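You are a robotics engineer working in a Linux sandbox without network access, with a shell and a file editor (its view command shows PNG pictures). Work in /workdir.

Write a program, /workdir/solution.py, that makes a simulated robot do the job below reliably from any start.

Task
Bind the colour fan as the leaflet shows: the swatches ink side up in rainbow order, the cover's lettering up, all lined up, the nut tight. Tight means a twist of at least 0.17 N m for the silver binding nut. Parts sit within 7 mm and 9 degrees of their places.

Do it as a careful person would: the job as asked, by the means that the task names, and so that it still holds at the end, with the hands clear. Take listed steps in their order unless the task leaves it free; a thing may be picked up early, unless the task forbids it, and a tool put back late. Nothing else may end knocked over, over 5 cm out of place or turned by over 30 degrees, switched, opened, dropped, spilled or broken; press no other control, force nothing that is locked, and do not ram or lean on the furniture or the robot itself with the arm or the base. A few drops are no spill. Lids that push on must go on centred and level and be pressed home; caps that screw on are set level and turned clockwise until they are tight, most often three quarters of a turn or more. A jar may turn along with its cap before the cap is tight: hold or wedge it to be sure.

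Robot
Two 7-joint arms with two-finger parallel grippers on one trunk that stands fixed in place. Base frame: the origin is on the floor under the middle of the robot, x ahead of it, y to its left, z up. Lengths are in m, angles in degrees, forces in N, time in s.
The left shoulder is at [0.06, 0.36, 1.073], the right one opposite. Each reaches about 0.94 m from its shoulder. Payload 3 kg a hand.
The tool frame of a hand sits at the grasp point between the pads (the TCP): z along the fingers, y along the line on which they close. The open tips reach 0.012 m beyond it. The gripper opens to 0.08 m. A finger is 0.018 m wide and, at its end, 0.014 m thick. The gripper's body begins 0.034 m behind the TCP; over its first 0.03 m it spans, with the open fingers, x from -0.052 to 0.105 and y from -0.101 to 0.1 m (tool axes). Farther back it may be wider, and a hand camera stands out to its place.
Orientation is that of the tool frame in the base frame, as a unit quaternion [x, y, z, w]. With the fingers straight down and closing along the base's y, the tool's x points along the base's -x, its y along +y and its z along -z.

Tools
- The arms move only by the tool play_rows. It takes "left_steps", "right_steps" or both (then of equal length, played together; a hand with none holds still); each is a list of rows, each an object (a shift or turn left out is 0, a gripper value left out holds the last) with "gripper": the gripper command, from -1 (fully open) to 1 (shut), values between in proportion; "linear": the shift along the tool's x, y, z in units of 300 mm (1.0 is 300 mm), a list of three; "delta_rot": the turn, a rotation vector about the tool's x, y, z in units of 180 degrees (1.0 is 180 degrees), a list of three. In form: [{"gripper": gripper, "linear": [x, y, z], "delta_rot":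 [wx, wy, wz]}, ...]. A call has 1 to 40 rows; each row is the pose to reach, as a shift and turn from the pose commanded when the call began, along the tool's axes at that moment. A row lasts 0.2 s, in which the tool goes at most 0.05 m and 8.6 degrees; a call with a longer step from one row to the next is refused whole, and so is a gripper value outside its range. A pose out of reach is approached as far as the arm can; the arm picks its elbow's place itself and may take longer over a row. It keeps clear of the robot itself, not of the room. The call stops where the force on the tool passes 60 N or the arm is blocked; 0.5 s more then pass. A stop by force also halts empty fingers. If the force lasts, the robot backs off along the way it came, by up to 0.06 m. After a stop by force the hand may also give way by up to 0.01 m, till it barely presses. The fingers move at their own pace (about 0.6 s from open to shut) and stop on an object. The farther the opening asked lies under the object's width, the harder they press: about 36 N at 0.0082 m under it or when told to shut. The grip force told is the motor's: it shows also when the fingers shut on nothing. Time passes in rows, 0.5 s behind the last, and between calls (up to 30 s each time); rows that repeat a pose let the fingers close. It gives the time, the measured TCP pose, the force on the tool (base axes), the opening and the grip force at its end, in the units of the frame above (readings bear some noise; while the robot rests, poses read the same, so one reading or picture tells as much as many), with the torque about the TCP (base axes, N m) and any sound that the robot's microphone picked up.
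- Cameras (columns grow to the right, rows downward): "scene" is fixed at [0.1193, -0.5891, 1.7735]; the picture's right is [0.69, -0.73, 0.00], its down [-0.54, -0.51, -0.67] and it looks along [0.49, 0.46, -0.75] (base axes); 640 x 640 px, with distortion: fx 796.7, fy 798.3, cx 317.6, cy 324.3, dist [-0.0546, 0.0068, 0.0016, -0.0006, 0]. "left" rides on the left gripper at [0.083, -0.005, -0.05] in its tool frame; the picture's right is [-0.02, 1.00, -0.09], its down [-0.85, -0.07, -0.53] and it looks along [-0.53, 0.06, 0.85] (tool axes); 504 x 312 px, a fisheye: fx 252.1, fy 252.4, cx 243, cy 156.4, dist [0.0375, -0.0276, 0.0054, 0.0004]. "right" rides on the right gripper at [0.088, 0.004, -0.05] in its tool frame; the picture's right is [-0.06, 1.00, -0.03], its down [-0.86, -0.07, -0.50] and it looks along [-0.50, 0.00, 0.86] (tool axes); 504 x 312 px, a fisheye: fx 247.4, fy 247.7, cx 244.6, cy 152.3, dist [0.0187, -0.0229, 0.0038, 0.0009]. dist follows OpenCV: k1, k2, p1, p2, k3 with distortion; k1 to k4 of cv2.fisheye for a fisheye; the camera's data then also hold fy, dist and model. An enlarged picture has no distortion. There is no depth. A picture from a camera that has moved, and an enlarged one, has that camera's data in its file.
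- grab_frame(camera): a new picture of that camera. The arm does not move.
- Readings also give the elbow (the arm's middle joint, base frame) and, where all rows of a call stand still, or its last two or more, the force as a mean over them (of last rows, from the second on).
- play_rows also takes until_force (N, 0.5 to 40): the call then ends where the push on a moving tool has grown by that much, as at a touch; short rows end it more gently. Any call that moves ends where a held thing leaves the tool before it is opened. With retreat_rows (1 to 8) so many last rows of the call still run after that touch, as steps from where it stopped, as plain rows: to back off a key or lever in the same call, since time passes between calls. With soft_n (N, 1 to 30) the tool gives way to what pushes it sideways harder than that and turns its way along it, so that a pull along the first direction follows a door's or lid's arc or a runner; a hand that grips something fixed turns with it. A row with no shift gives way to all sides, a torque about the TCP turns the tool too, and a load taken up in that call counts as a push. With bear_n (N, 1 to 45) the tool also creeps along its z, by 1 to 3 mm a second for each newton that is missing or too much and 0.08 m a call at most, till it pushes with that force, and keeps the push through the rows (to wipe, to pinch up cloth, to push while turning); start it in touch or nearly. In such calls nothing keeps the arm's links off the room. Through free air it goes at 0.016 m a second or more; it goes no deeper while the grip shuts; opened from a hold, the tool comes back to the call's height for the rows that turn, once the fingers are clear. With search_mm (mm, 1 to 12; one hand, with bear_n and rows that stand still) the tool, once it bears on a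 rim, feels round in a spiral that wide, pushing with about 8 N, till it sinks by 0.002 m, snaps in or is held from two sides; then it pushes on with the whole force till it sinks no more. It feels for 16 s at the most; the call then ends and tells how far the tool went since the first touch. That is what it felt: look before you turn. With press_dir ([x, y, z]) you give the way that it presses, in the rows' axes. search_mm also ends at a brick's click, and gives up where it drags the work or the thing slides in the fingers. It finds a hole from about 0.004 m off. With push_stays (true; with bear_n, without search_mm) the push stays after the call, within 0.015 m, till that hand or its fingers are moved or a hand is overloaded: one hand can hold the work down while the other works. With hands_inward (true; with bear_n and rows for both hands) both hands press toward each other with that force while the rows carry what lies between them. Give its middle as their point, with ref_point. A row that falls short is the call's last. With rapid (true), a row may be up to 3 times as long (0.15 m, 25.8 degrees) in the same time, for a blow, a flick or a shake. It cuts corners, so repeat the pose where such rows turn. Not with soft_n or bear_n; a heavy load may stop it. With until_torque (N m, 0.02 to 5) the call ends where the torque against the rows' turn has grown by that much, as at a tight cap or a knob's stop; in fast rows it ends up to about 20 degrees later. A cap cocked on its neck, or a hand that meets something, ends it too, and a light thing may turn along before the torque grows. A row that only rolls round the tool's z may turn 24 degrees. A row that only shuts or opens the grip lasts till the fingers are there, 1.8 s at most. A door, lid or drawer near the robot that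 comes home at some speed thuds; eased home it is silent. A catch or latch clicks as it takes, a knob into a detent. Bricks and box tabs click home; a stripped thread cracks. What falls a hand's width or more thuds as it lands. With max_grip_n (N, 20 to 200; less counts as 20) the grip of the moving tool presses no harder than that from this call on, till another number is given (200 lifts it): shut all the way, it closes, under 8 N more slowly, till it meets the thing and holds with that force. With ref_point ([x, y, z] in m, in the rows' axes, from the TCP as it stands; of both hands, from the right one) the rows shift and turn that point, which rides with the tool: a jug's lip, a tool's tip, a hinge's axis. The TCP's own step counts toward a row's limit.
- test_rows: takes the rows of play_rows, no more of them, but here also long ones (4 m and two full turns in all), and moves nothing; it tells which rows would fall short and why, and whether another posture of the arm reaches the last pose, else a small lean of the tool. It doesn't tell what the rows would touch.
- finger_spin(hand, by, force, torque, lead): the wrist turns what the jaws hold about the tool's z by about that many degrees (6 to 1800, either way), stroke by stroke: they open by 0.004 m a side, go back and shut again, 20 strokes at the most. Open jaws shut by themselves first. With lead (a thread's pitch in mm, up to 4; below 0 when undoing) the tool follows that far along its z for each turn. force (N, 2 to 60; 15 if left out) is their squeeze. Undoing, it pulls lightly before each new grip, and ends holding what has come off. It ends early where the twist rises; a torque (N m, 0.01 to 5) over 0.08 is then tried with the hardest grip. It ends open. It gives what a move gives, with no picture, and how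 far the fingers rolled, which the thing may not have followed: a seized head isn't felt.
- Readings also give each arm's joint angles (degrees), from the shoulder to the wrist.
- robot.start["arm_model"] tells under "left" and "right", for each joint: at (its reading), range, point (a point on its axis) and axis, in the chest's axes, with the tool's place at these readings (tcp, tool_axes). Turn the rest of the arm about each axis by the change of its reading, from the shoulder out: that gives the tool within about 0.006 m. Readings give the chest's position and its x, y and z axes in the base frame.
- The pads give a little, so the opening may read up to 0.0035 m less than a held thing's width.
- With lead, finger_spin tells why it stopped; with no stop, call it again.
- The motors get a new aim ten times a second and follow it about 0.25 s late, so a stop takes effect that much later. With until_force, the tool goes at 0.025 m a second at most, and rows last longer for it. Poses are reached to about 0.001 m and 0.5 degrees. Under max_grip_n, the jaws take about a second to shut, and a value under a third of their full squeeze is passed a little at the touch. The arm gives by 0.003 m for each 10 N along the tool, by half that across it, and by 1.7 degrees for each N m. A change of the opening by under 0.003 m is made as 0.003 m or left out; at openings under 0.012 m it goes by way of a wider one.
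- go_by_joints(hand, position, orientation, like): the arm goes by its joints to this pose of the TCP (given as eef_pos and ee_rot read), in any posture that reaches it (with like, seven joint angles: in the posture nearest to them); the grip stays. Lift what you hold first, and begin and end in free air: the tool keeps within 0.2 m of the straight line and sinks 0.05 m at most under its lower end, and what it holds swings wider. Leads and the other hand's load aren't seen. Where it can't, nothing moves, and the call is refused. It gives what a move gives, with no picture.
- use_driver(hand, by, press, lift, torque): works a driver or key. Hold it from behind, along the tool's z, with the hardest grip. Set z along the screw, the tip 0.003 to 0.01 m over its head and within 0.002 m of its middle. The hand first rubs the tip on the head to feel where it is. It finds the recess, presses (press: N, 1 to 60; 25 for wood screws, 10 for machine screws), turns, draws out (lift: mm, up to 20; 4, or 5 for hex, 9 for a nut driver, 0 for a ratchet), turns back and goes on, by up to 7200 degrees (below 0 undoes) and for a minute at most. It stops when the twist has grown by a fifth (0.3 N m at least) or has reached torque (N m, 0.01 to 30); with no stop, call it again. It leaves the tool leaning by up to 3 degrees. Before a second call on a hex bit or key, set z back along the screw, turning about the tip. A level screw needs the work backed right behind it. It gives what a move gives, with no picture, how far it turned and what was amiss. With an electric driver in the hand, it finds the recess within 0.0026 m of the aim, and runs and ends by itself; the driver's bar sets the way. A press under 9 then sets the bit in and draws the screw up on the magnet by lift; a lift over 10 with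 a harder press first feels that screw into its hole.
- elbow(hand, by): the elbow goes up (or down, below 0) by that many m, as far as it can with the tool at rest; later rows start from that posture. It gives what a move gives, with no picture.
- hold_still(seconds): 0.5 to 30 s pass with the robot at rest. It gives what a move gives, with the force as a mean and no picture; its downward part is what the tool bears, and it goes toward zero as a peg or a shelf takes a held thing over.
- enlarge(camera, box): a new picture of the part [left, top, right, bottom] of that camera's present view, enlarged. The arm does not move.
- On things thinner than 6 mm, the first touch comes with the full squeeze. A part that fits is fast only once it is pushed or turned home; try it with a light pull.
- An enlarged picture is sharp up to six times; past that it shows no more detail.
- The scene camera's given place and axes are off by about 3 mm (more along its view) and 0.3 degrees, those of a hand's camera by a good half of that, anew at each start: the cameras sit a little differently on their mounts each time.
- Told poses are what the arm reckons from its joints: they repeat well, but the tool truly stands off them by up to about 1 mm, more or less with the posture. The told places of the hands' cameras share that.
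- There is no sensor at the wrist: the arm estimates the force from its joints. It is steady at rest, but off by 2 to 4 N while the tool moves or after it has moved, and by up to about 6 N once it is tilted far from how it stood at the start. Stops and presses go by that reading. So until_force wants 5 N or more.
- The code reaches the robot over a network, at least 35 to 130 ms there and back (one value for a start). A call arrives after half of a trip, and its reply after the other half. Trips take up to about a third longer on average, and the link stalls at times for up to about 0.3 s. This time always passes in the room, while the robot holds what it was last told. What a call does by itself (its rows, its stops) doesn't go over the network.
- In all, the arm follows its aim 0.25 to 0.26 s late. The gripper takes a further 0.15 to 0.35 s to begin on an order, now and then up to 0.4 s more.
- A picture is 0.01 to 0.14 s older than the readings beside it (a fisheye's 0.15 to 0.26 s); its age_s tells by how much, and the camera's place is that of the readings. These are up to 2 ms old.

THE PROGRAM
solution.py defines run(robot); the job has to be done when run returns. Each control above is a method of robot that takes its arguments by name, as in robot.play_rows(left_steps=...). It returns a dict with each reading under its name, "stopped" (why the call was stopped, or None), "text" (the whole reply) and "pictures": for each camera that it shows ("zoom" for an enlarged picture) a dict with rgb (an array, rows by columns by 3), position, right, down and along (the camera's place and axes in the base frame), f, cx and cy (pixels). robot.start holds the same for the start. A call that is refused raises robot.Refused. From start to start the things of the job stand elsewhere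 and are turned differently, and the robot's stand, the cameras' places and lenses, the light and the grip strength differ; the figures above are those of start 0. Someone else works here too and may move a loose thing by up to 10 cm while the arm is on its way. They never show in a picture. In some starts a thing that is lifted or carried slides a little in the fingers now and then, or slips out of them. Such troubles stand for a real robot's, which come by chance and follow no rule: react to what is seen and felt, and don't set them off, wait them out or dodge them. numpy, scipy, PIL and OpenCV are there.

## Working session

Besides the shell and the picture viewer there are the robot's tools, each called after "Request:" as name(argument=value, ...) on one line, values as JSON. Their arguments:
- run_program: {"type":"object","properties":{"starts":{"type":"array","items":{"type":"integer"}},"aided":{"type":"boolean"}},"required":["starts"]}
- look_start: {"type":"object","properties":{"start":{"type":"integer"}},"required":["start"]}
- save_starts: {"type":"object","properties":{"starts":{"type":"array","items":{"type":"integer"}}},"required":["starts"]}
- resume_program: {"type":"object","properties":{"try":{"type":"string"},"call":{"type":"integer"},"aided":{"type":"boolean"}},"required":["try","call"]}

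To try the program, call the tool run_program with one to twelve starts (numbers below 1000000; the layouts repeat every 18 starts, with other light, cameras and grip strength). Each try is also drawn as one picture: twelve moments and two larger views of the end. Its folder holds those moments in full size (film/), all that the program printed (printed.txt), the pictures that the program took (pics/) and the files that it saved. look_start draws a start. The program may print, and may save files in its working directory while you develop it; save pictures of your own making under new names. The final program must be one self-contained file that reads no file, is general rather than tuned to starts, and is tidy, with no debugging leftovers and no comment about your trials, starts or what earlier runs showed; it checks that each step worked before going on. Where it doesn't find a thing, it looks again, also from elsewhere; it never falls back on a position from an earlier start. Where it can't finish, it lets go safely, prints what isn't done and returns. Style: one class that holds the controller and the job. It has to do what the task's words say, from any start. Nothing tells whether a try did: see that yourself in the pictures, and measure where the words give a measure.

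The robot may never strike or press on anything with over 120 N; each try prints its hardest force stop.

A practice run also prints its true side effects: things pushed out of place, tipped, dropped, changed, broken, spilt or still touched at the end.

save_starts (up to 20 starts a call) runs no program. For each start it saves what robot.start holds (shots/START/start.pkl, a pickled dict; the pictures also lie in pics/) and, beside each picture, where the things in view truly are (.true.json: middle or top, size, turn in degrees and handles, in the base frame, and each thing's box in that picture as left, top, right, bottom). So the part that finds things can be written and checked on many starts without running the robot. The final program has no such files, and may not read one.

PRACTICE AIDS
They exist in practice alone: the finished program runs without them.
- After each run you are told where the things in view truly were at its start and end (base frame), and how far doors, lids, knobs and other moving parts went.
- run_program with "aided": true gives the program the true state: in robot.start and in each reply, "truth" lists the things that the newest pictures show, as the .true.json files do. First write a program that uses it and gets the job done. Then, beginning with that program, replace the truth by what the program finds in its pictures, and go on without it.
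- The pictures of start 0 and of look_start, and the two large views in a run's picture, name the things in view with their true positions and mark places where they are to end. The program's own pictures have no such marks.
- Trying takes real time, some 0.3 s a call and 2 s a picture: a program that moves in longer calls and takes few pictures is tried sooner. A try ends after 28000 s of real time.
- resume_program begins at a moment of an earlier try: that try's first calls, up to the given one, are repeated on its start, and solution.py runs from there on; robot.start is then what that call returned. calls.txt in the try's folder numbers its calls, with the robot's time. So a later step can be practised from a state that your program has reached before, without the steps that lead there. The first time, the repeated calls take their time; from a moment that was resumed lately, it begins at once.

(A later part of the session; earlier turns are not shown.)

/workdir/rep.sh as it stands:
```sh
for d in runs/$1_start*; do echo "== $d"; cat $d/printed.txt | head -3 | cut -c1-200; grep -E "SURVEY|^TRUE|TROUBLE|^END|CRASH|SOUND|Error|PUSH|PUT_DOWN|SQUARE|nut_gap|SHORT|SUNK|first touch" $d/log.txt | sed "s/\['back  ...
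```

```bash
cd /workdir; bash rep.sh 033 20
```

```text
== runs/033_start4
SURVEY 0.7438286008502268 1.035878646778552 {'left': '[-3.4 -0.3 -0.2]', 'right': '[-0.5 -2.0 0.9]'} []
TRUE 0.742 1.0416666666666667
TROUBLE take the back cover slipped out of the fingers # 29 v 8
 PUT_DOWN left <back cover[595.0 135.0 752.1] h-110.0 t0.0>
TROUBLE check_load the yellow does not lie in the hand as it should # 208 v 53
PUT_DOWN left
TROUBLE check_load the yellow does not lie in the hand as it should # 247 v 62
PUT_DOWN left
  PUSH <orange[772.0 -287.7 756.2] h171.8 t25.4 sup=0.951>
   SUNK [2.4]
  nut_gap -> -0.0007584 v117 
END 777.1 1676 22 front cover
== runs/033_start42
Traceback (most recent call last):
SURVEY 0.7398437265721488 1.0152636384412597 {'left': '[-1.3 1.2 0.8]', 'right': '[0.6 1.8 0.3]'} []
TRUE 0.735 1.0166666666666666
 PUT_DOWN right <back cover[640.0 -81.0 748.0] h110.0 t0.0>
TROUBLE take the teal is not where it was # 106 v 28
  PUT_DOWN right
  PUT_DOWN left
TROUBLE check_load the orange does not lie in the hand as it should # 264 v 66
PUT_DOWN right
  PUSH <red[801.8 86.6 751.6] h-167.4 t1.3 sup=0.984>
  PUT_DOWN left
  #417 play_rows right [624.3 -43.9 798.4] y-69.5 t0.6 F[-1.7, 2.4, 5.8] Mz-0.15 w0.0239 g58.0 J5 @613.9  TEXT right joints allow a turn about the too
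TROUBLE seat the stack is not where it was # 424 v 103
PUT_DOWN right
  PUT_DOWN right <front cover[622.0 -108.0 773.3] h103.0 t0.0>
  nut_gap -> -0.003522 v109 
TROUBLE tighten the nut does not sit on the front cover # 556 v 109
  nut_gap -> -0.003922 v113 
TROUBLE tighten the nut does not sit on the front cover # 605 v 113
  nut_gap -> -0.004322 v117 
TROUBLE tighten the nut does not sit on the front cover # 656 v 117
== runs/033_start43
Stopped because the left arm was held up. Not done: binding the fan with the nut.
Traceback (most recent call last):
SURVEY 0.7332551527823954 1.067240063938181 {'left': '[-3.9 0.2 0.9]', 'right': '[-2.0 -1.0 2.7]'} []
TRUE 0.732 1.0666666666666667
 PUT_DOWN left <back cover[586.0 0.0 741.8] h110.0 t0.0>
 PUT_DOWN left <back cover[550.0 -180.0 741.8] h110.0 t0.0>
  PUSH <green[714.8 -236.0 750.3] h-165.5 t0.0 sup=0.969>
  PUT_DOWN right
  PUT_DOWN right
   SUNK [4.1]
   #426 play_rows left [528.7 -117.3 831.3] y-68.7 t0.3 F[0.7, -0.3, -1.1] Mz0.13 w0.0452 g0.0 J16 @594.6  SHORT left hand out of reach, approached as
  #428 play_rows left [529.6 -118.8 830.0] y-68.7 t0.5 F[0.4, -0.1, -0.3] Mz0.12 w0.0452 g0.0 J16 @595.6  SHORT left hand out of reach, approached as 
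TROUBLE tighten the left arm was held up # 428 v 102
   #445 play_rows left [530.8 -118.2 830.9] y-69.2 t0.3 F[1.2, 0.8, -0.4] Mz-0.07 w0.0452 g0.0 J17 @627.0  SHORT left hand out of reach, approached as
  #447 play_rows left [531.6 -117.6 830.7] y-69.2 t0.1 F[0.8, 0.3, -0.8] Mz-0.07 w0.0452 g0.0 J17 @628.0  SHORT left hand out of reach, approached as 
TROUBLE tighten the left arm was held up # 447 v 105
   #464 play_rows left [529.3 -115.3 830.9] y-69.5 t0.0 F[1.7, -0.3, -1.2] Mz0.09 w0.0452 g0.1 J18 @659.8  SHORT left hand out of reach, approached as
  #466 play_rows left [529.1 -117.3 829.7] y-70.0 t0.2 F[1.5, 0.2, -0.9] Mz0.12 w0.0452 g0.0 J18 @660.8  SHORT left hand out of reach, approached as f
TROUBLE tighten the left arm was held up # 466 v 108
   #483 play_rows left [528.9 -116.9 833.2] y-69.8 t0.4 F[0.9, -0.3, 0.0] Mz0.07 w0.0452 g0.0 J18 @693.8  SHORT left hand out of reach, approached as 
  #485 play_rows left [529.2 -116.4 833.4] y-69.6 t0.4 F[0.7, -0.3, 0.1] Mz0.06 w0.0452 g0.1 J18 @694.7  SHORT left hand out of reach, approached as f
TROUBLE tighten the left arm was held up # 485 v 111
== runs/033_start45
Stopped because the front cover is not where it was. Not done: adding the front cover, binding the fan with the nut.
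SURVEY 0.7496655555322108 1.0329077681364802 {'left': '[2.1 1.3 -3.8]', 'right': '[-2.3 -0.4 -0.9]'} []
TRUE 0.749 1.05
 PUT_DOWN left <back cover[631.0 99.0 757.9] h-110.0 t0.0>
  PUT_DOWN left
  PUT_DOWN left
  PUT_DOWN right
TROUBLE take the red slipped out of the fingers # 300 v 71
TROUBLE thread the front cover slipped out of the fingers # 351 v 84
  PUSH <front cover[585.1 119.2 753.8] h-114.5 t0.0 sup=0.851>
  PUSH <front cover[582.1 128.9 765.3] h-110.9 t10.4 sup=0.715>
TROUBLE push the fingers cannot get at the front cover # 364 v 86
  PUSH <front cover[589.4 130.4 753.8] h-114.8 t0.0 sup=0.845>
TROUBLE take the front cover is not where it was # 379 v 89
TROUBLE take the front cover is not where it was # 386 v 91
TROUBLE take the front cover is not where it was # 393 v 93
TROUBLE take the front cover is not where it was # 400 v 95
TROUBLE take the front cover is not where it was # 407 v 97
TROUBLE take the front cover is not where it was # 414 v 99
END 589.2 551 21 red
== runs/033_start47
Traceback (most recent call last):
SURVEY 0.7460993684399703 1.0674497829225342 {'left': '[0.4 0.9 -0.6]', 'right': '[-2.1 0.7 2.5]'} []
TRUE 0.747 1.0833333333333335
 PUT_DOWN left <back cover[640.0 81.0 754.6] h-110.0 t0.0>
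TROUBLE take the purple is not where it was # 46 v 12
  PUT_DOWN right
TROUBLE add_plate the orange does not lie flat on the stack # 316 v 84
  PUT_DOWN left
TROUBLE thread the stack is not where it was # 353 v 92
PUT_DOWN left
TROUBLE find the yellow was not found # 416 v 115
TROUBLE find the yellow was not found # 472 v 138
TROUBLE find the yellow was not found # 526 v 161
TROUBLE find the yellow was not found # 582 v 184
TROUBLE find the yellow was not found # 636 v 207
CRASH Traceback (most recent call last):
    if s.reading['clock']-s.t0>1150 or s.troubles>7: raise SystemError('cut off')
SystemError: cut off
== runs/033_start50
Traceback (most recent call last):
SURVEY 0.7320973751186648 1.02774130958859 {'left': '[-1.3 -0.6 0.1]', 'right': '[-0.9 0.6 0.3]'} []
TRUE 0.73 1.0333333333333334
TROUBLE take the back cover slipped out of the fingers # 29 v 8
 PUT_DOWN left <back cover[658.0 54.0 740.3] h-110.0 t0.0>
TROUBLE put_down the back cover slipped out of the fingers # 41 v 10
 PUT_DOWN left <back cover[658.0 54.0 740.3] h-110.0 t0.0>
TROUBLE thread the blue slipped out of the fingers # 111 v 26
TROUBLE take the green is not where it was # 188 v 48
  PUT_DOWN right
TROUBLE thread the front cover slipped out of the fingers # 378 v 96
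  #435 play_rows left [645.8 13.6 790.4] y70.1 t0.3 F[0.3, -1.4, -0.7] Mz-0.04 w0.0241 g65.1 J-4 @605.0 stopped in row 4 (left hand): it sank and bear
TROUBLE seat the stack is not where it was # 442 v 113
PUT_DOWN left
   #486 play_rows right [619.3 150.2 828.7] y65.3 t0.1 F[1.5, -1.8, -1.0] Mz0.12 w0.044 g0.0 J22 @677.8  SHORT right hand out of reach, approached as 
  #488 play_rows right [619.0 150.0 828.7] y65.2 t0.3 F[1.8, -0.7, -2.2] Mz0.01 w0.044 g0.0 J22 @678.8  SHORT right hand out of reach, approached as f
TROUBLE tighten the right arm was held up # 488 v 125
   #505 play_rows right [615.9 148.9 822.9] y66.6 t0.4 F[1.4, -2.3, -1.3] Mz0.07 w0.044 g0.0 J23 @711.1  SHORT right hand out of reach, approached as 
  #507 play_rows right [617.1 150.4 819.7] y66.6 t0.4 F[1.5, -1.4, -0.9] Mz0.03 w0.044 g0.0 J23 @712.8  SHORT right hand out of reach, approached as f
TROUBLE tighten the right arm was held up # 507 v 128
   #525 play_rows right [617.7 151.4 827.7] y67.2 t0.3 F[-0.3, -1.8, -1.2] Mz0.1 w0.044 g0.1 J24 @746.5  SHORT right hand out of reach, approached as 
```

```bash
cd /workdir && ls && wc -l src/*.py && cat src/a_head.py && cat dev.py && cat build.py
```

```text
_res.py
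build.py
core.py
data
dev.py
e.py
ed.py
exp_ctl.py
lg.sh
lib0.py
mkresume.py
mont.py
pics
rep.sh
run_stack.py
runs
shots
solution.py
src
src_v1
start0
t1.py
t2.py
t3.py
t4.py
t5.py
t6.py
t7.py
t_close.py
t_col.py
t_dim.py
t_find.py
t_find2.py
t_fit.py
t_log.py
t_map.py
t_nut.py
t_ortho.py
t_pad.py
t_pad2.py
t_plan.py
t_post.py
t_sheet.py
t_show.py
view
x1.py
x2.py
x3.py
x4.py
x5.py
x6.py
x7.py
x8.py
x9.py
x_bind.py
x_short.py
xcommon.py
   78 src/a_head.py
  226 src/b_vision.py
   47 src/c_round.py
  149 src/d_find.py
   94 src/e_hand.py
  631 src/f_class.py
  145 src/g_nut.py
 1370 total
"""Binds the colour fan: seven swatches and the front cover go onto the back cover's post, then the nut."""
from types import SimpleNamespace

import cv2
import numpy as np
from scipy.spatial.transform import Rotation

ORDER = ("purple", "blue", "teal", "green", "yellow", "orange", "red", "front cover")
BACK = "back cover"
NUT = "nut"
HANDS = ("left", "right")
OTHER = {"left": "right", "right": "left"}
SIDE = {"left": 1, "right": -1}
UP = np.array([0.0, 0.0, 1.0])
FLIP = np.diag([1.0, -1.0, -1.0])
DOWN = np.diag([-1.0, 1.0, -1.0])

# The parts' shapes in m at a scale of 1; the scale itself is measured.
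# A plate's frame lies in the middle of its top face, with x toward the hole or post and z up.
LENGTH, WIDTH, CORNER = 0.120, 0.040, 0.005
HOLE_X, HOLE_RADIUS = 0.044, 0.0043
THICKNESS = {**dict.fromkeys(ORDER, 0.003), "front cover": 0.004, BACK: 0.008}
FAN_HEIGHT = sum(THICKNESS.values())
POST_TOP = 0.0443
POST_SHAPE = np.array([(0.004, -0.014), (0.004, -0.001), (0.0032, 0.0)])
NUT_RADIUS, NUT_RIM, NUT_TOP = 0.0125, 0.0125, 0.018
NUT_SHAPE = np.array([(0.0127, 0), (0.0127, 0.0127), (0.0107, 0.015), (0.0061, 0.0175), (0.001, 0.0183)])
RACK_TOP = 0.013
LEAFLET_LEAN = 0.72

# Edges of a black finger pad that its hand's camera sees, in the tool frame with the jaws shut.
PAD_EDGES = np.array([[(0.009, 0.0095, -0.003), (0.009, 0.0095, 0.008)],
                      [(0.009, 0.008, 0.0097), (0.009, 0.001, 0.0097)]])

# Colours against the table's: log(R/G) and log(B/G), their spread along and across
# that direction, then log brightness and its spread.
COLOURS = {
    "purple": (0.42, 0.78, 0.22, 0.07, -0.25, 0.45),
    "blue": (-0.23, 0.57, 0.17, 0.07, -0.2, 0.45),
    "teal": (-0.75, 0.12, 0.24, 0.07, -0.25, 0.45),
    "green": (-0.43, -0.45, 0.22, 0.06, -0.3, 0.45),
    "yellow": (0.16, -0.85, 0.22, 0.05, -0.1, 0.4),
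    "orange": (0.47, -0.45, 0.15, 0.06, -0.05, 0.3),
    "red": (0.81, 0.08, 0.2, 0.07, -0.3, 0.45),
    "brown": (0.31, -0.10, 0.06, 0.06, -0.7, 0.3),
    "wood": (0.25, -0.32, 0.08, 0.04, -0.15, 0.35),
    "grey": (0.07, 0.11, 0.05, 0.04, -0.3, 0.8),
    "table": (0.0, -0.001, 0.04, 0.04, -0.1, 0.35),
}
PAINT = {**{name: name for name in ORDER}, "front cover": "brown", BACK: "brown"}

# How far a fit may change a plate's place (3), turn (3) and scale, and the width of its edges in pixels.
LEEWAY = {
    "free": (0.005, 0.005, 0.003, 0.1, 0.1, 0.1, 0, 0),
    "any size": (0.005, 0.005, 0.003, 0.1, 0.1, 0.1, 0.02, 0.3),
    "level": (0.005, 0.005, 0.003, 0, 0, 0.1, 0, 0),
    "at its height": (0.005, 0.005, 0, 0, 0, 0.1, 0.02, 0.3),
}

TIP = 0.012
SHOULDER = {hand: np.array([0.06, 0.36 * SIDE[hand], 1.073]) for hand in HANDS}
REST_JOINTS = [-28, -14, 0, 153, 0, 41, -28]

# The part of the room that is searched: cell size, then the ranges of x, y and z.
CELL = 0.003
WORK_DEPTHS, WORK_WIDTHS, WORK_HEIGHTS = (0.46, 1.12), (-0.72, 0.72), (0.66, 0.83)
TRAVEL_HEIGHT = 0.09
GRIP_DEPTH = 0.008
STACK_HEADINGS = (96, 103, 110, 117, -96, -103, -110, -117)

# The turning hand swings this many degrees each way beside the holding one.
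HALF_STROKE = 35
# Twists in N m: where a quick stroke ends, what counts as tight, and how far a reading may be off.
SNUG_TWIST, TIGHT_TWIST, TWIST_ERROR = 0.35, 0.17, 0.1
# With this grip in N, the pads slip on the nut before it is overtightened.
NUT_GRIP = 42




import pickle, sys, time, traceback
LOG=open('log.txt','w')
def log(*a): print(*a,file=LOG,flush=True)
def mm(v): return '['+' '.join(f'{x*1e3:.1f}' for x in v)+']'
def show(x):
    if isinstance(x,SimpleNamespace):
        if hasattr(x,'rgb'): return f'v{x.n}'
        return f"<{getattr(x,'name','')}{mm(x.p)} h{heading(x.R):.1f} t{tilt(x):.1f}"+''.join(f" {k[:3]}={getattr(x,k):.3g}" for k in('support','cost','opening') if hasattr(x,k))+(' '+x.hand if hasattr(x,'hand') else '')+'>'
    if isinstance(x,np.ndarray) and x.shape==(3,): return mm(x)
    if isinstance(x,(list,tuple)): return '('+','.join(map(show,x))+')'
    if isinstance(x,float): return f'{x:.4g}'
    return str(x) if isinstance(x,(str,int,bool,np.bool_,type(None))) else '.'
class Dev(FanBinder):
    troubles=0
    def __init__(s,robot):
        super().__init__(robot); s.n=0; s.calls=0; s.T={}; s.depth=0; Dev.t0=s.reading['clock']
    def call(s,control,**kw):
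        if s.reading['clock']-s.t0>1150 or s.troubles>7: raise SystemError('cut off')
        s.calls+=1; r=super().call(control,**kw)
        for t in r.get('truth',[]): s.T[t['name'].replace('fan ','').replace(' swatch','').replace('silver binding ','')]=t
        if control=='enlarge': s.pic=r['pictures']['zoom']
        elif 'left_eef_pos' not in r: pass
        else:
            h=kw.get('hand') or ('left' if 'left_steps' in kw else 'right'); t=s.tool(h)
            log(' '*s.depth+f"#{s.calls} {control} {h} {mm(t.p)} y{heading(t.R@DOWN):.1f} t{tilt(t):.1f} F{r[h+'_contact_force']} Mz{r[h+'_moment'][2]} w{r[h+'_width']} g{r[h+'_grasp_force']} J{r[h+'_joint angles'][2]:.0f} @{r['clock']} {(r['stopped'] or '')[:200]}"+''.join(' SHORT '+l for l in r['text'].split('\n') if 'out of reach' in l)+""+(' TEXT '+' / '.join(l for l in r['text'].split('\n') if not l.startswith(('left_','right_','chest','clock'))) if control!='play_rows' or 'search_mm' in kw else '')+''.join(f' SOUND {v}' for k,v in r.items() if 'sound' in k or 'heard' in k or 'micro' in k))
        return r
    def look(s,hand):
        v=super().look(hand); s.n+=1; v.n=s.n
        pic=dict(s.pic); rgb=pic.pop('rgb'); cv2.imwrite(f'v{s.n:03d}.jpg',np.asarray(rgb,np.uint8)[:,:,::-1],[cv2.IMWRITE_JPEG_QUALITY,95,cv2.IMWRITE_JPEG_SAMPLING_FACTOR,0x111111])
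        with open('views.pkl','ab') as f: pickle.dump((s.n,pic,frame(v.p,v.R),v.tool,v.opening,hand,s.held[hand]),f)
        return v
    def rel(s,hand):
        s.T={}; s.call('grab_frame',camera=hand)
        if NUT in s.T and BACK in s.T: log('   REL nut',(s.T[NUT]['yaw']-s.T[BACK]['yaw'])%360,'cover',wrap(s.T['front cover']['yaw']-s.T[BACK]['yaw']),s.T[NUT]['foot_top_z'],s.T[NUT]['centre'],s.T[NUT]['tilt'],'Mz',s.reading[hand+'_moment'][2])
    def roll(s,hand,degrees,step=23.5,**k):
        r=super().roll(hand,degrees,step,**k)
        if step<5 or r or k.get('max_grip_n',200)<200: s.rel(hand)
        return r
    def seat(s,hand):
        super().seat(hand); log('   SUNK',mm([s.lastpost[2]-absolute(s.tool(hand),s.held[hand]).p[2]])); s.rel(hand)
    def aim_at_post(s,hand):
        s.lastpost=super().aim_at_post(hand); return s.lastpost
    def nut_gap(s,hand,m):
        r=super().nut_gap(hand,m); s.rel(hand); return r
    def survey(s):
        super().survey(); log('SURVEY',s.table,s.scale,{h:mm(e) for h,e in s.camera_error.items()},[n for n in (BACK,*ORDER,NUT) if n not in s.parts])
        if BACK in s.T: log('TRUE',s.T[BACK]['foot_top_z'][0],s.T[BACK]['size'][0]/0.12)
    def persist(s,step,*a):
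        r=super().persist(step,*a); s.save(); return r
    def save(s):
        with open('states.pkl','ab') as f: pickle.dump({k:v for k,v in vars(s).items() if k not in('robot','pic','area','reading','last_view')},f)
        log('SAVED',s.calls,s.stacked[-1])
def traced(name):
    f=getattr(Dev,name)
    def g(s,*a,**k):
        if name in OPEN: log(' '*s.depth+name.upper(),*map(show,a))
        s.depth+=1
        try: r=f(s,*a,**k)
        except Trouble as e:
            if not hasattr(e,'seen'): e.seen=1; Dev.troubles+='slip' not in str(e); log('TROUBLE',name,e,'#',s.calls,'v',s.n)
            raise
        finally: s.depth-=1
        more=''
        if name=='check_load': more=show(s.held[a[0]])
        if name=='find' and a[0] in s.T: t=s.T[a[0]]; more=f"true {t['centre']} {wrap(t['yaw']+180)} {t['tilt']}"
        if name=='sight_post': more=show(s.top)+mm(place(s.top,[HOLE_X*s.scale,0,0]))
        if r is not None: log(' '*s.depth+name,'->',show(r),f'v{s.n}',more)
        return r
    setattr(Dev,name,g)
OPEN=('take','put_down','push','fetch','place_stack','thread','add_plate','square','seat','tighten','bind','turn_over','screw')
for _n in OPEN+('find','nut_gap','nut_is_on','sight_cover','choose_grip','choose_spot','check_load','sight_post'):
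    if hasattr(Dev,_n): traced(_n)
def run(robot):
    t=time.time(); d=Dev(robot)
    try: d.run()
    except Exception: log('CRASH',traceback.format_exc()); d.save(); raise
    log('END',d.reading['clock'],round(time.time()-t),round(time.process_time()),d.stacked)
import sys
s=''.join(open(f'src/{n}.py').read() for n in('a_head','b_vision','c_round','d_find','e_hand','f_class')).replace('#NUT\n',open('src/g_nut.py').read())
open('core.py','w').write(s)
for f in sys.argv[1:]: s+=open(f).read()
compile(s,'solution.py','exec'); open('solution.py','w').write(s)
```

```bash
cd /workdir && cat src/b_vision.py
```

```text
def turn(axis, degrees):
    return Rotation.from_euler(axis, degrees, degrees=True).as_matrix()


def heading(axes):
    """Direction of a frame's x axis, seen from above."""
    return float(np.degrees(np.arctan2(axes[1, 0], axes[0, 0])))


def wrap(degrees):
    return (degrees + 180.0) % 360.0 - 180.0


def angle_between(axes_a, axes_b):
    return float(np.degrees(Rotation.from_matrix(axes_a.T @ axes_b).magnitude()))


def unit(vectors):
    return vectors / np.maximum(np.linalg.norm(vectors, axis=-1, keepdims=True), 1e-12)


def frame(p, R, **more):
    """A pose: its origin p and its axes R, as columns."""
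    return SimpleNamespace(p=np.array(p, float), R=np.array(R, float), **more)


def place(pose, points):
    """Points given in a frame, in the base frame."""
    return np.asarray(points, float) @ pose.R.T + pose.p


def relative(origin, pose):
    """A pose of the base frame, in another frame."""
    return frame(**{**vars(pose), "p": (pose.p - origin.p) @ origin.R, "R": origin.R.T @ pose.R})


def absolute(origin, pose):
    """A pose given in a frame, in the base frame."""
    return frame(**{**vars(pose), "p": place(origin, pose.p), "R": origin.R @ pose.R})


def shifted(pose, shift):
    return absolute(frame(shift, np.eye(3)), pose)


def tilt(pose):
    """The angle between a frame's z axis and the vertical."""
    return float(np.degrees(np.arcsin(min(1.0, np.hypot(*pose.R[:2, 2])))))


def levelled(pose):
    return frame(**{**vars(pose), "R": turn("z", heading(pose.R))})


def lattice(xs, ys, zs):
    return np.stack(np.meshgrid(xs, ys, zs, indexing="ij"), -1).astype(float)


def ring(count):
    angles = np.arange(count) * 2 * np.pi / count
    return np.stack([np.cos(angles), np.sin(angles), np.zeros(count)], 1)


def project(view, points):
    """Pixels (column, row) at which a view shows points of the base frame."""
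    x, y, z = np.moveaxis((points - view.p) @ view.R, -1, 0)
    if view.fisheye is None:
        gain = 1 / np.maximum(z, 1e-4)
    else:
        radius = np.maximum(np.hypot(x, y), 1e-9)
        theta = np.arctan2(radius, z)
        gain = theta * np.polyval([*view.fisheye[::-1], 1.0], theta ** 2) / radius
    return np.stack([x * gain, y * gain], -1) * view.focal + view.centre


def sample(image, pixels):
    """Bilinear values of an image at pixels; zero outside of it."""
    grid = np.clip(pixels, -1e4, 1e4).astype(np.float32).reshape(-1, pixels.shape[-2], 2)
    values = cv2.remap(image, grid, None, cv2.INTER_LINEAR)
    return values.reshape(pixels.shape[:-1] + image.shape[2:])


def seen(view, image, points):
    return sample(image, project(view, points))


def hide(view, points):
    """Marks the part of a view that a body with these corners covers."""
    pixels = np.clip(project(view, points.reshape(-1, 3)), -2000, 2000)
    cv2.fillConvexPoly(view.clear, cv2.convexHull(pixels.astype(np.int32)), 0)


def unmasked(view):
    return frame(**{**vars(view), "clear": np.ones_like(view.clear)})


def make_view(picture, camera, tool, opening, table_points):
    """A hand camera's picture with its lens, its colour classes and the part that the hand leaves clear."""
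    view = frame(camera.p, camera.R, tool=tool, opening=opening)
    view.focal = np.array([picture["f"], picture.get("fy", picture["f"])])
    view.centre = np.array([picture["cx"], picture["cy"]])
    view.fisheye = picture["dist"] if picture.get("model") == "fisheye" else None
    view.rgb = cv2.GaussianBlur(np.asarray(picture["rgb"], np.float32), (0, 0), 0.8)

    view.clear = np.zeros(view.rgb.shape[:2], np.float32)
    view.clear[3:-3, 3:-3] = 1
    hide(view, place(tool, lattice([-0.03, 0.021], np.linspace(-0.1, 0.1, 9), [-0.045, -0.034])))
    for side in (-1, 1):
        hide(view, place(tool, lattice([-0.011, 0.011], side * (opening / 2 + np.array([-0.002, 0.016])), [-0.008, 0.014])))
        hide(view, place(tool, lattice([-0.013, 0.013], side * (opening / 2 + np.array([0.005, 0.027])), [-0.036, -0.005])))

    logs = np.log(view.rgb + 8)
    tint = np.dstack([logs[..., 0] - logs[..., 1], logs[..., 2] - logs[..., 1], logs.mean(-1)])
    table = seen(view, tint, table_points)[seen(view, view.clear, table_points) > 0.99]
    if len(table) < 30:
        table = tint[::6, ::6][view.clear[::6, ::6] > 0]
    table = table[::len(table) // 600 + 1]
    alike = np.linalg.norm(table[:, None, :2] - table[None, :, :2], axis=-1) < 0.04
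    view.tint = tint - np.median(table[alike[alike.sum(1).argmax()]], axis=0)

    odds = {}
    for name, (a, b, along, across, light, light_spread) in COLOURS.items():
        ux, uy = (float(value) for value in unit(np.array([a, b])))
        da, db = view.tint[..., 0] - a, view.tint[..., 1] - b
        distance = (((da * ux + db * uy) / along) ** 2 + ((db * ux - da * uy) / across) ** 2
                    + ((view.tint[..., 2] - light) / light_spread) ** 2)
        odds[name] = (1 + distance / 8) ** -5.5 / (along * across * light_spread)
    total = sum(odds.values())
    view.share = {name: value / total for name, value in odds.items()}
    paleness = 4 * (view.tint[..., 0] + view.tint[..., 1]) + 1.5 * np.maximum(view.tint[..., 2], 0)
    view.share["pale"] = (view.share["grey"] + view.share["table"]) * (view.tint[..., 2] > -0.7) * np.clip(paleness, 0, 1)
    return view


def plate_outline(with_hole):
    """Points around a plate's top face and their outward normals, at a scale of 1."""
    points, normals = [], []
    a, b = LENGTH / 2 - CORNER, WIDTH / 2 - CORNER
    for sign in (-1, 1):
        for x in np.linspace(-a, a, 44):
            points.append([x, sign * WIDTH / 2, 0])
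            normals.append([0, sign, 0])
        for y in np.linspace(-b, b, 16):
            points.append([sign * LENGTH / 2, y, 0])
            normals.append([sign, 0, 0])
    for normal in ring(16):
        if abs(normal[0] * normal[1]) > 0.1:
            points.append(np.sign(normal) * [a, b, 0] + CORNER * normal)
            normals.append(normal)
    if with_hole:
        points.extend([HOLE_X, 0, 0] + HOLE_RADIUS * ring(24))
        normals.extend(-ring(24))
    return np.array(points, float), np.array(normals, float)


def find_edges(view, paint, points, normals, reach):
    """Where a colour ends near points of an outline: pixels, directions across the edge, and weights."""
    pixels = project(view, points)
    along = project(view, points + 1e-4 * normals[1]) - pixels
    across = unit(np.stack([along[:, 1], -along[:, 0]], 1))
    across *= np.sign(np.sum(across * (project(view, points + 1e-4 * normals[0]) - pixels), 1))[:, None]
    span = np.maximum(2.5, reach * view.focal[0] / np.linalg.norm(points - view.p, axis=1))
    steps = np.arange(-np.ceil(span.max()) - 4, np.ceil(span.max()) + 4.1, 0.5)
    lines = pixels[:, None] + steps[:, None] * across[:, None]
    kernel = np.r_[np.ones(6), 0, -np.ones(6)][None] / 6
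    drop = cv2.filter2D(sample(view.share[paint], lines), -1, kernel, borderType=cv2.BORDER_REPLICATE)
    drop *= cv2.erode(sample(view.clear, lines), np.ones((1, 9), np.uint8)) > 0.99
    best = np.argmax(drop * np.clip(1.5 - (steps / span[:, None]) ** 2, 0, 1.4), axis=1)
    rows = np.arange(len(points))
    slope = np.linalg.norm(np.gradient(sample(view.rgb, lines), axis=1), axis=-1)
    offset = steps[best]
    for _ in range(3):
        pull = slope ** 3 * np.exp(-0.5 * ((steps - offset[:, None]) / 1.2) ** 2) + 1e-9
        offset = pull @ steps / pull.sum(1)
    return pixels + offset[:, None] * across, across, np.clip((drop[rows, best] - 0.3) / 0.4, 0, 1)


def fit_plate(views, plate, reaches=(0.008, 0.005, 0.003, 0.0015, 0.001), freedom="free", with_hole=False):
    """Fits a plate to views; its support tells how well. A cover's glossy sides may not show its colour."""
    fit = fit_outline(views, plate, reaches, freedom, with_hole, THICKNESS[plate.name])
    if PAINT[plate.name] == "brown":
        top_only = fit_outline(views, plate, reaches, freedom, with_hole, 0.0)
        if top_only.closeness > 1.03 * fit.closeness:
            return top_only
    return fit


def fit_outline(views, plate, reaches, freedom, with_hole, thickness):
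    """Moves a plate until its outline lies on the edges of its colour, looking for them less far each time."""
    outline, outward = plate_outline(with_hole)

    def moved(change):
        axes = plate.R @ Rotation.from_rotvec(change[3:6]).as_matrix()
        return frame(plate.p + change[:3], axes, name=plate.name, scale=plate.scale + change[6])

    def misses(change):
        pose = moved(change)
        return np.concatenate([np.sum((project(view, place(pose, local * pose.scale)) - pixels) * across, 1)
                               for view, local, pixels, across, _ in found]) + change[7]

    leeway = np.array(LEEWAY[freedom]) + 1e-7
    for reach in reaches:
        found, visible = [], 0.0
        normals = outward @ plate.R.T, np.cross(UP, outward) @ plate.R.T
        for view in views:
            facing = np.sum((view.p - place(plate, outline * plate.scale)) * normals[0], 1) > 0
            local = outline - np.outer(facing, UP) * thickness
            points = place(plate, local * plate.scale)
            found.append((view, local, *find_edges(view, PAINT[plate.name], points, normals, reach)))
            visible += seen(view, view.clear, points).sum()
        trust = np.concatenate([item[-1] for item in found])
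        slack = np.concatenate([np.full(len(outline), max(0.7, 0.3 * reach * view.focal[0] / np.linalg.norm(plate.p - view.p)))
                                for view in views])
        change = np.zeros(8)
        start = misses(change)
        slopes = np.stack([(misses(step) - start) / 1e-5 for step in 1e-5 * np.eye(8)], 1)
        for widen in (3, 2, 1, 1, 1):
            weights = trust / (1 + ((start + slopes @ change) / (widen * slack)) ** 2) / slack ** 2
            change = -np.linalg.solve((slopes.T * weights) @ slopes + np.diag(leeway ** -2.0), slopes.T @ (weights * start))
        left = np.abs(misses(change))
        plate = moved(change)
    plate.support = float(trust @ (left < 1.5) / max(visible, 0.3 * len(outline)))
    plate.closeness = float(trust @ (1 / (1 + (left / 0.5) ** 2)))
    return plate
```

```bash
cd /workdir && cat src/c_round.py src/d_find.py src/e_hand.py
```

```text
def round_outline(profile, axes=np.eye(3), above=-1.0):
    """The outline of a turned shape, given as (radius, height) pairs, without what lies under `above`."""
    def outline(view, base):
        points = base + np.concatenate([radius * ring(40) + height * UP for radius, height in profile]) @ axes.T
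        hull = cv2.convexHull(project(view, points).astype(np.float32), returnPoints=False)[:, 0]
        corners = points[np.r_[hull, hull[0]]]
        way = np.r_[0, np.cumsum(np.linalg.norm(np.diff(project(view, corners), axis=0), axis=1))]
        points = np.stack([np.interp(np.arange(64) * way[-1] / 64, way, corners[:, k]) for k in range(3)], 1)
        keep = (points - base) @ axes[:, 2] > above
        return points[keep], unit(np.roll(points, -1, 0) - np.roll(points, 1, 0))[keep]
    return outline


def pad_outline(view, tcp):
    """Points on the edges of the hand's own black pads, and the directions of those edges."""
    edges = PAD_EDGES + [0, view.opening / 2, 0]
    edges = np.concatenate([edges, edges[:, ::-1] * [1, -1, 1]])
    points = np.linspace(edges[:, 0], edges[:, 1], 10).reshape(-1, 3)
    return tcp + points @ view.tool.R.T, np.tile(unit(edges[:, 1] - edges[:, 0]), (10, 1)) @ view.tool.R.T


def edge_match(view, points, directions, shifts, blur, dark):
    """For each shift of an outline, how well edges of the picture run along it (0 to 1)."""
    smooth = cv2.GaussianBlur(np.log(view.rgb + 20), (0, 0), blur)
    pixels = project(view, points + shifts[:, None])
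    gx, gy = (sample(cv2.Sobel(smooth, cv2.CV_32F, *order) * view.clear[..., None], pixels) * (blur + 1) / 8
              for order in ((1, 0), (0, 1)))
    tx, ty = unit(project(view, points + 1e-4 * directions) - project(view, points)).T[..., None]
    across = np.maximum(gy * tx - gx * ty, 0 if dark else -np.inf)
    edge = np.maximum(np.linalg.norm(across, axis=-1) - 1.5 * np.linalg.norm(gx * tx + gy * ty, axis=-1), 0)
    return (edge / (edge + 0.15)).mean(1)


def fit_shape(views, guess, outline, reach, dark=False):
    """Finds the place, within reach (x, y, z) of a guess, at which a shape's outline fits the views best."""
    best, reach = np.array(guess, float), np.array(reach, float)
    for step in (0.0008, 0.0003, 0.0001):
        shifts = lattice(*(np.arange(-round(r / step), round(r / step) + 1) * step for r in reach)).reshape(-1, 3)
        scores = np.zeros(len(shifts))
        for view in views:
            blur = max(0.5, 0.4 * step * view.focal[0] / np.linalg.norm(best - view.p))
            scores += edge_match(view, *outline(view, best), shifts, float(blur), dark) / len(views)
        best = best + shifts[scores.argmax()]
        reach = np.minimum(reach, 1.5 * step)
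    return frame(best, np.eye(3), support=float(scores.max()))


def overhead(views, kind, points):
    """The share of a colour class at points, as a mean over the views that show them."""
    pixels = [project(view, points) for view in views]
    total = sum(sample(view.share[kind] * view.clear, at) for view, at in zip(views, pixels))
    return total / np.maximum(sum(sample(view.clear, at) for view, at in zip(views, pixels)), 0.5)


def swatch_level(views, area):
    """The height at which the views agree best about where the swatches' colours are."""
    colours = [view.tint[..., :2] * (view.clear * sum(view.share[name] for name in ORDER[:-1]))[..., None] for view in views]

    def agreement(z):
        points = area[::2, ::2] * [1, 1, 0] + z * UP
        maps = np.array([seen(view, image, points) for view, image in zip(views, colours)])
        return np.sum(maps.sum(0) ** 2) / np.sum(maps ** 2)
    return max(np.arange(*WORK_HEIGHTS, 0.004), key=agreement)


def face(plate, margin=0.0):
    """Points all over a plate's top face."""
    halves = np.array([LENGTH, WIDTH]) * plate.scale / 2 + margin
    return place(plate, lattice(*(np.linspace(-half, half, round(half / 0.002) + 1) for half in halves), [0]).reshape(-1, 3))


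def beyond(plate, points):
    """How far points lie outside of a plate's outline."""
    return (np.abs((points - plate.p) @ plate.R)[..., :2] - np.array([LENGTH, WIDTH]) * plate.scale / 2).max(-1)


def showing(views, points, part=0.4):
    return [view for view in views if seen(view, view.clear, points).mean() > part]


def at_level(view, part, height):
    """A part, moved along the line of sight to a known height."""
    return shifted(part, (part.p - view.p) * (height - part.p[2]) / (part.p[2] - view.p[2]))


def best_pattern(image, area, radius, yaws, pattern):
    """Where and how turned a map is highest on the first mask of a pattern and lowest on its second."""
    cells = lattice(*2 * [np.arange(-round(radius / CELL), round(radius / CELL) + 1) * CELL], [0])[:, :, 0]
    masks = (pattern(*np.moveaxis(cells @ turn("z", yaw), -1, 0)[:2]) for yaw in yaws)
    scores = np.array([cv2.filter2D(image, -1, on / on.sum() - off / off.sum(), borderType=cv2.BORDER_CONSTANT)
                       for on, off in masks])
    best = np.unravel_index(scores.argmax(), scores.shape)
    return frame(area[best[1:]], turn("z", yaws[best[0]]), score=float(scores[best]))


def find_leaflet(views, area):
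    """A frame on the leaflet's lower edge, with x pointing behind it."""
    def edge(x, y):
        return (np.abs(x - 0.009) < 0.009) & (np.abs(y) < 0.2), (np.abs(x + 0.007) < 0.007) & (np.abs(y) < 0.2)
    leaflet = best_pattern(overhead(views, "pale", area), area, 0.205, np.arange(-45, 46, 1.5), edge)
    return leaflet if leaflet.score > 0.15 else None


def find_plate(views, name, area, allowed, scale):
    """The plate of that name, if the views show it in the allowed cells of an area."""
    def rectangle(x, y):
        outside = np.maximum(np.abs(x) - LENGTH * scale / 2, np.abs(y) - WIDTH * scale / 2)
        return outside < 0, np.abs(outside - 0.006) < 0.004

    share = overhead(views, PAINT[name], area) * allowed
    for _ in range(4):
        spot = best_pattern(share, area, 0.08, np.arange(0, 180, 7.5), rectangle)
        plate = frame(spot.p, spot.R, name=name, scale=scale)
        near = showing(views, face(plate))
        if spot.score < 0.2 or not near:
            break
        share[beyond(plate, area) < 0.004] = 0
        plate = fit_plate(near, plate, (0.012, 0.012, 0.008, 0.005, 0.003, 0.0015, 0.001))
        if plate.support > 0.4 and plate.R[2, 2] > 0.7 and overhead(near, PAINT[name], face(plate)).mean() > 0.4:
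            plate = tell_ends(near, plate)
            if plate.name == name:
                return plate
    return None


def tell_ends(views, plate):
    """Turns a plate's frame toward its hole or post, and tells the two covers apart."""
    def hole(end):
        def rim(_, centre):
            return centre + HOLE_RADIUS * end.scale * ring(32) @ end.R.T, np.cross(UP, ring(32)) @ end.R.T
        return fit_shape(views, place(end, [HOLE_X * end.scale, 0, 0]), rim, (0.0016, 0.0008, 0)).support

    def lettering(end):
        strip = place(end, lattice(np.arange(-50, -15), np.arange(-4, 5), [0]) * 0.001 * end.scale)
        return np.mean([np.log((seen(view, view.rgb, strip)[..., 2].mean() + 8)
                               / (np.median(seen(view, view.rgb, face(end))[:, 2]) + 8)) for view in views])

    def brass(end):
        thread = [HOLE_X, 0, POST_TOP - THICKNESS[BACK]] + lattice([-2, 2], [-2, 2], np.arange(-11, 1)) * 0.001
        return sum(overhead(views, kind, place(end, thread * end.scale)).mean() for kind in ("yellow", "orange", "wood"))

    views = showing(views, face(plate), 0.9) or views
    ends = [frame(plate.p, plate.R @ turn("z", yaw), name=plate.name, scale=plate.scale, support=plate.support)
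            for yaw in (0, 180)]
    if PAINT[plate.name] != "brown":
        return max(ends, key=hole)
    lettered = max(map(lettering, ends)) > 0.25
    cover = max(ends, key=lettering if lettered else brass)
    cover.name = ORDER[-1] if lettered else BACK
    return cover


def fit_nut(views, nut, reach):
    """Shifts an upright nut sideways until its rim encloses the pale dome."""
    spots = nut.p + lattice(*2 * [np.arange(-reach, reach, 0.0004)], [0]).reshape(-1, 3) @ nut.R.T
    rims = [overhead(views, "pale", spots[:, None] + (size * NUT_RADIUS * ring(32) + NUT_RIM * UP) @ nut.R.T * nut.scale)
            for size in (0.75, 0.88, 1.02, 1.15)]
    scores = np.mean(rims[0] + rims[1] - rims[2] - rims[3], axis=1) / 2
    return frame(spots[scores.argmax()], nut.R, name=NUT, scale=nut.scale, support=float(scores.max()))


def find_nut(views, area, allowed, scale):
    """The nut, as a frame at the middle of its base, if it stands in the allowed cells of an area of the table."""
    radii = np.linalg.norm(lattice(*2 * [np.arange(-9, 10) * CELL], [0])[:, :, 0], axis=-1)
    pale = cv2.filter2D(overhead(views, "pale", area + NUT_RIM * scale * UP), -1, (radii < 0.01) / np.sum(radii < 0.01))
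    score = (pale - cv2.dilate(pale, np.uint8(np.abs(radii - 0.026) < 0.002))) * allowed
    nuts = {}
    while score.max() > 0.15:
        spot = area[np.unravel_index(score.argmax(), score.shape)]
        nut = fit_nut(views, frame(spot, np.eye(3), scale=scale), 0.005)
        if nut.support > 0.12:
            nuts[nut.support * score.max() ** 0.5] = nut
        score[np.linalg.norm(area - spot, axis=-1) < 0.02] = 0
    return nuts[max(nuts)] if nuts else None


def fit_held_plate(view, plate):
    """The pose of a plate in the fingers, or None. It is then masked out of the view."""
    for reaches in ((0.008, 0.004, 0.002), (0.025, 0.015, 0.01, 0.006, 0.004, 0.002)):
        plate = fit_plate([view], fit_plate([view], plate, reaches), (0.001, 0.0005), with_hole=True)
        if plate.support > 0.55:
            hide(view, np.concatenate([face(plate, 0.002) - depth * plate.R[:, 2] for depth in (0, 0.004)]))
            return plate
    return None


def fit_held_nut(view, nut):
    """The pose of the nut in the fingers, or None. It keeps its depth in them unless it has clearly slid."""
    outline = round_outline(NUT_SHAPE * nut.scale, nut.R)
    kept, slid = (fit_shape([unmasked(view)], nut.p, outline, reach) for reach in ((0.003, 0.003, 0), [0.0072] * 3))
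    best = slid if slid.support > kept.support + 0.035 else kept
    axes = nut.R @ turn("z", heading(nut.R.T @ view.tool.R))
    hide(view, outline(view, best.p)[0])
    return frame(best.p, axes, name=NUT, scale=nut.scale, support=best.support) if best.support > 0.25 else None


def azimuth(hand, point):
    x, y, _ = point - SHOULDER[hand]
    return float(np.degrees(np.arctan2(y, x)))


def lean_and_roll(hand, pose):
    """A tool's lean as a rotation vector, its turn about the vertical, and that turn from the middle of the wrist's range."""
    lean = unit(np.cross(-UP, pose.R[:, 2])) * np.arctan2(np.hypot(*pose.R[:2, 2]), -pose.R[2, 2])
    middle = azimuth(hand, pose.p) - 45 * SIDE[hand]
    twist = wrap(heading(Rotation.from_rotvec(-lean).as_matrix() @ pose.R @ DOWN) - middle)
    return lean, middle + twist, twist


def strain(hand, pose):
    """0 for a pose that the arm reaches with ease, up to 1 at its limits, and infinite beyond them."""
    along_x, along_y, along_z = (pose.p - SHOULDER[hand]) @ pose.R
    wrist = np.hypot(np.hypot(along_x, along_y) - 0.088, along_z - 0.207)
    worst = max(0.0, (wrist - 0.675) / 0.033, (abs(lean_and_roll(hand, pose)[2]) - 154) / 18)
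    return worst if worst <= 1 else np.inf


def gripper_command(opening):
    return {"gripper": float(np.clip(1 - opening / 0.04, -1, 1))}


def hand_boxes(opening):
    """The hand's parts in the tool frame: their ranges of x and of y, and how far they reach along z."""
    boxes = [(-0.026, 0.026, -0.103, 0.103, -0.031), (-0.054, 0.107, -0.021, 0.021, -0.041)]
    for half_width, inner, outer, reach in ((0.009, 0, 0.0145, TIP), (0.011, 0, 0.021, -0.006), (0.012, 0.01, 0.027, -0.015)):
        near, far = opening / 2 + inner, opening / 2 + outer
        boxes += [(-half_width, half_width, near, far, reach), (-half_width, half_width, -far, -near, reach)]
    return np.array(boxes)


def free_advance(pose, opening, obstacles, table, margin):
    """How far the hand could go on along its z until it meets an obstacle or the table; below 0 if it is past that."""
    x0, x1, y0, y1, reach = hand_boxes(opening).T
    x, y, z = ((obstacles - pose.p) @ pose.R).T[..., None]
    under = (x > x0 - margin) & (x < x1 + margin) & (y > y0 - margin) & (y < y1 + margin)
    lowest = min(place(pose, np.stack([xs, ys, reach], 1))[:, 2].min() for xs in (x0, x1) for ys in (y0, y1))
    return float(np.min((z - reach)[under], initial=(table - lowest) / pose.R[2, 2]))


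def mouth(part):
    """The middle of the lower rim of a part's hole."""
    return part.p if part.name == NUT else place(part, np.array([HOLE_X, 0, -THICKNESS[part.name]]) * part.scale)


def can_thread(held, leeway=0.0):
    """Whether a part lies square enough in the hand, and a plate with its hole in view."""
    in_view = held.R[0, 0] > 0.9 and 0.032 - leeway < mouth(held)[0] < 0.07 + leeway
    return tilt(held) < 7 and (in_view or held.name == NUT)


def plate_grips(plate):
    """Ways to take a plate by its long edges, as tool poses in its frame, each with a cost."""
    half = LENGTH * plate.scale / 2
    for along in np.linspace(0.004 - half, half - 0.004, 39):
        for yaw in (0, 180):
            for pitch in (0, -12, 12, -24, 24):
                axes = turn("z", yaw) @ FLIP @ turn("y", pitch)
                grip = frame([along, 0, -GRIP_DEPTH] - TIP * axes[:, 2], axes, width=WIDTH * plate.scale, spare=GRIP_DEPTH - 0.0012)
                direct = can_thread(relative(absolute(plate, grip), plate))
                grip.cost = (15 * abs(along + 0.008) + abs(pitch) / 15 + 300 * max(0, abs(along) + 0.012 - half)
                             + (0 if direct else 3))
                yield grip


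def round_grips(centre, width):
    """Ways to take an upright round thing, as tool poses in the frame that its centre is given in."""
    for yaw in range(0, 360, 15):
        for pitch in (0, -12, 12, -24, 24, -36, 36):
            axes = turn("z", yaw) @ FLIP @ turn("y", pitch)
            yield frame(centre - 0.003 * axes[:, 2], axes, width=width, spare=0.002, cost=abs(pitch) / 6)


def plate_pushes(plate):
    """Ways to push a plate with shut fingers: off what it leans on sideways, else along itself."""
    sideways = abs(plate.R[2, 1]) > 0.07
    if sideways:
        side = np.sign(plate.R[2, 1])
        edges = [([along, side * WIDTH / 2, 0], -side * plate.R[:, 1]) for along in np.arange(-0.045, 0.046, 0.0075)]
    else:
        edges = [([side * LENGTH / 2, 0, 0], -side * plate.R[:, 0]) for side in (-1, 1)]
    for edge, inward in edges:
        way = unit(inward * [1, 1, 0])
        start = place(plate, np.array(edge) * plate.scale) - 0.015 * way + (TIP - GRIP_DEPTH) * UP
        for yaw in (0, 180):
            for pitch in (0, -15, 15):
                axes = turn("z", np.degrees(np.arctan2(way[1], way[0])) + yaw) @ FLIP @ turn("y", pitch)
                yield frame(start, axes, width=0.0, spare=GRIP_DEPTH - 0.0012, way=way * (0.035 if sideways else 0.024),
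                            cost=abs(pitch) / 15 + (40 * abs(edge[0]) if sideways else 0))
```

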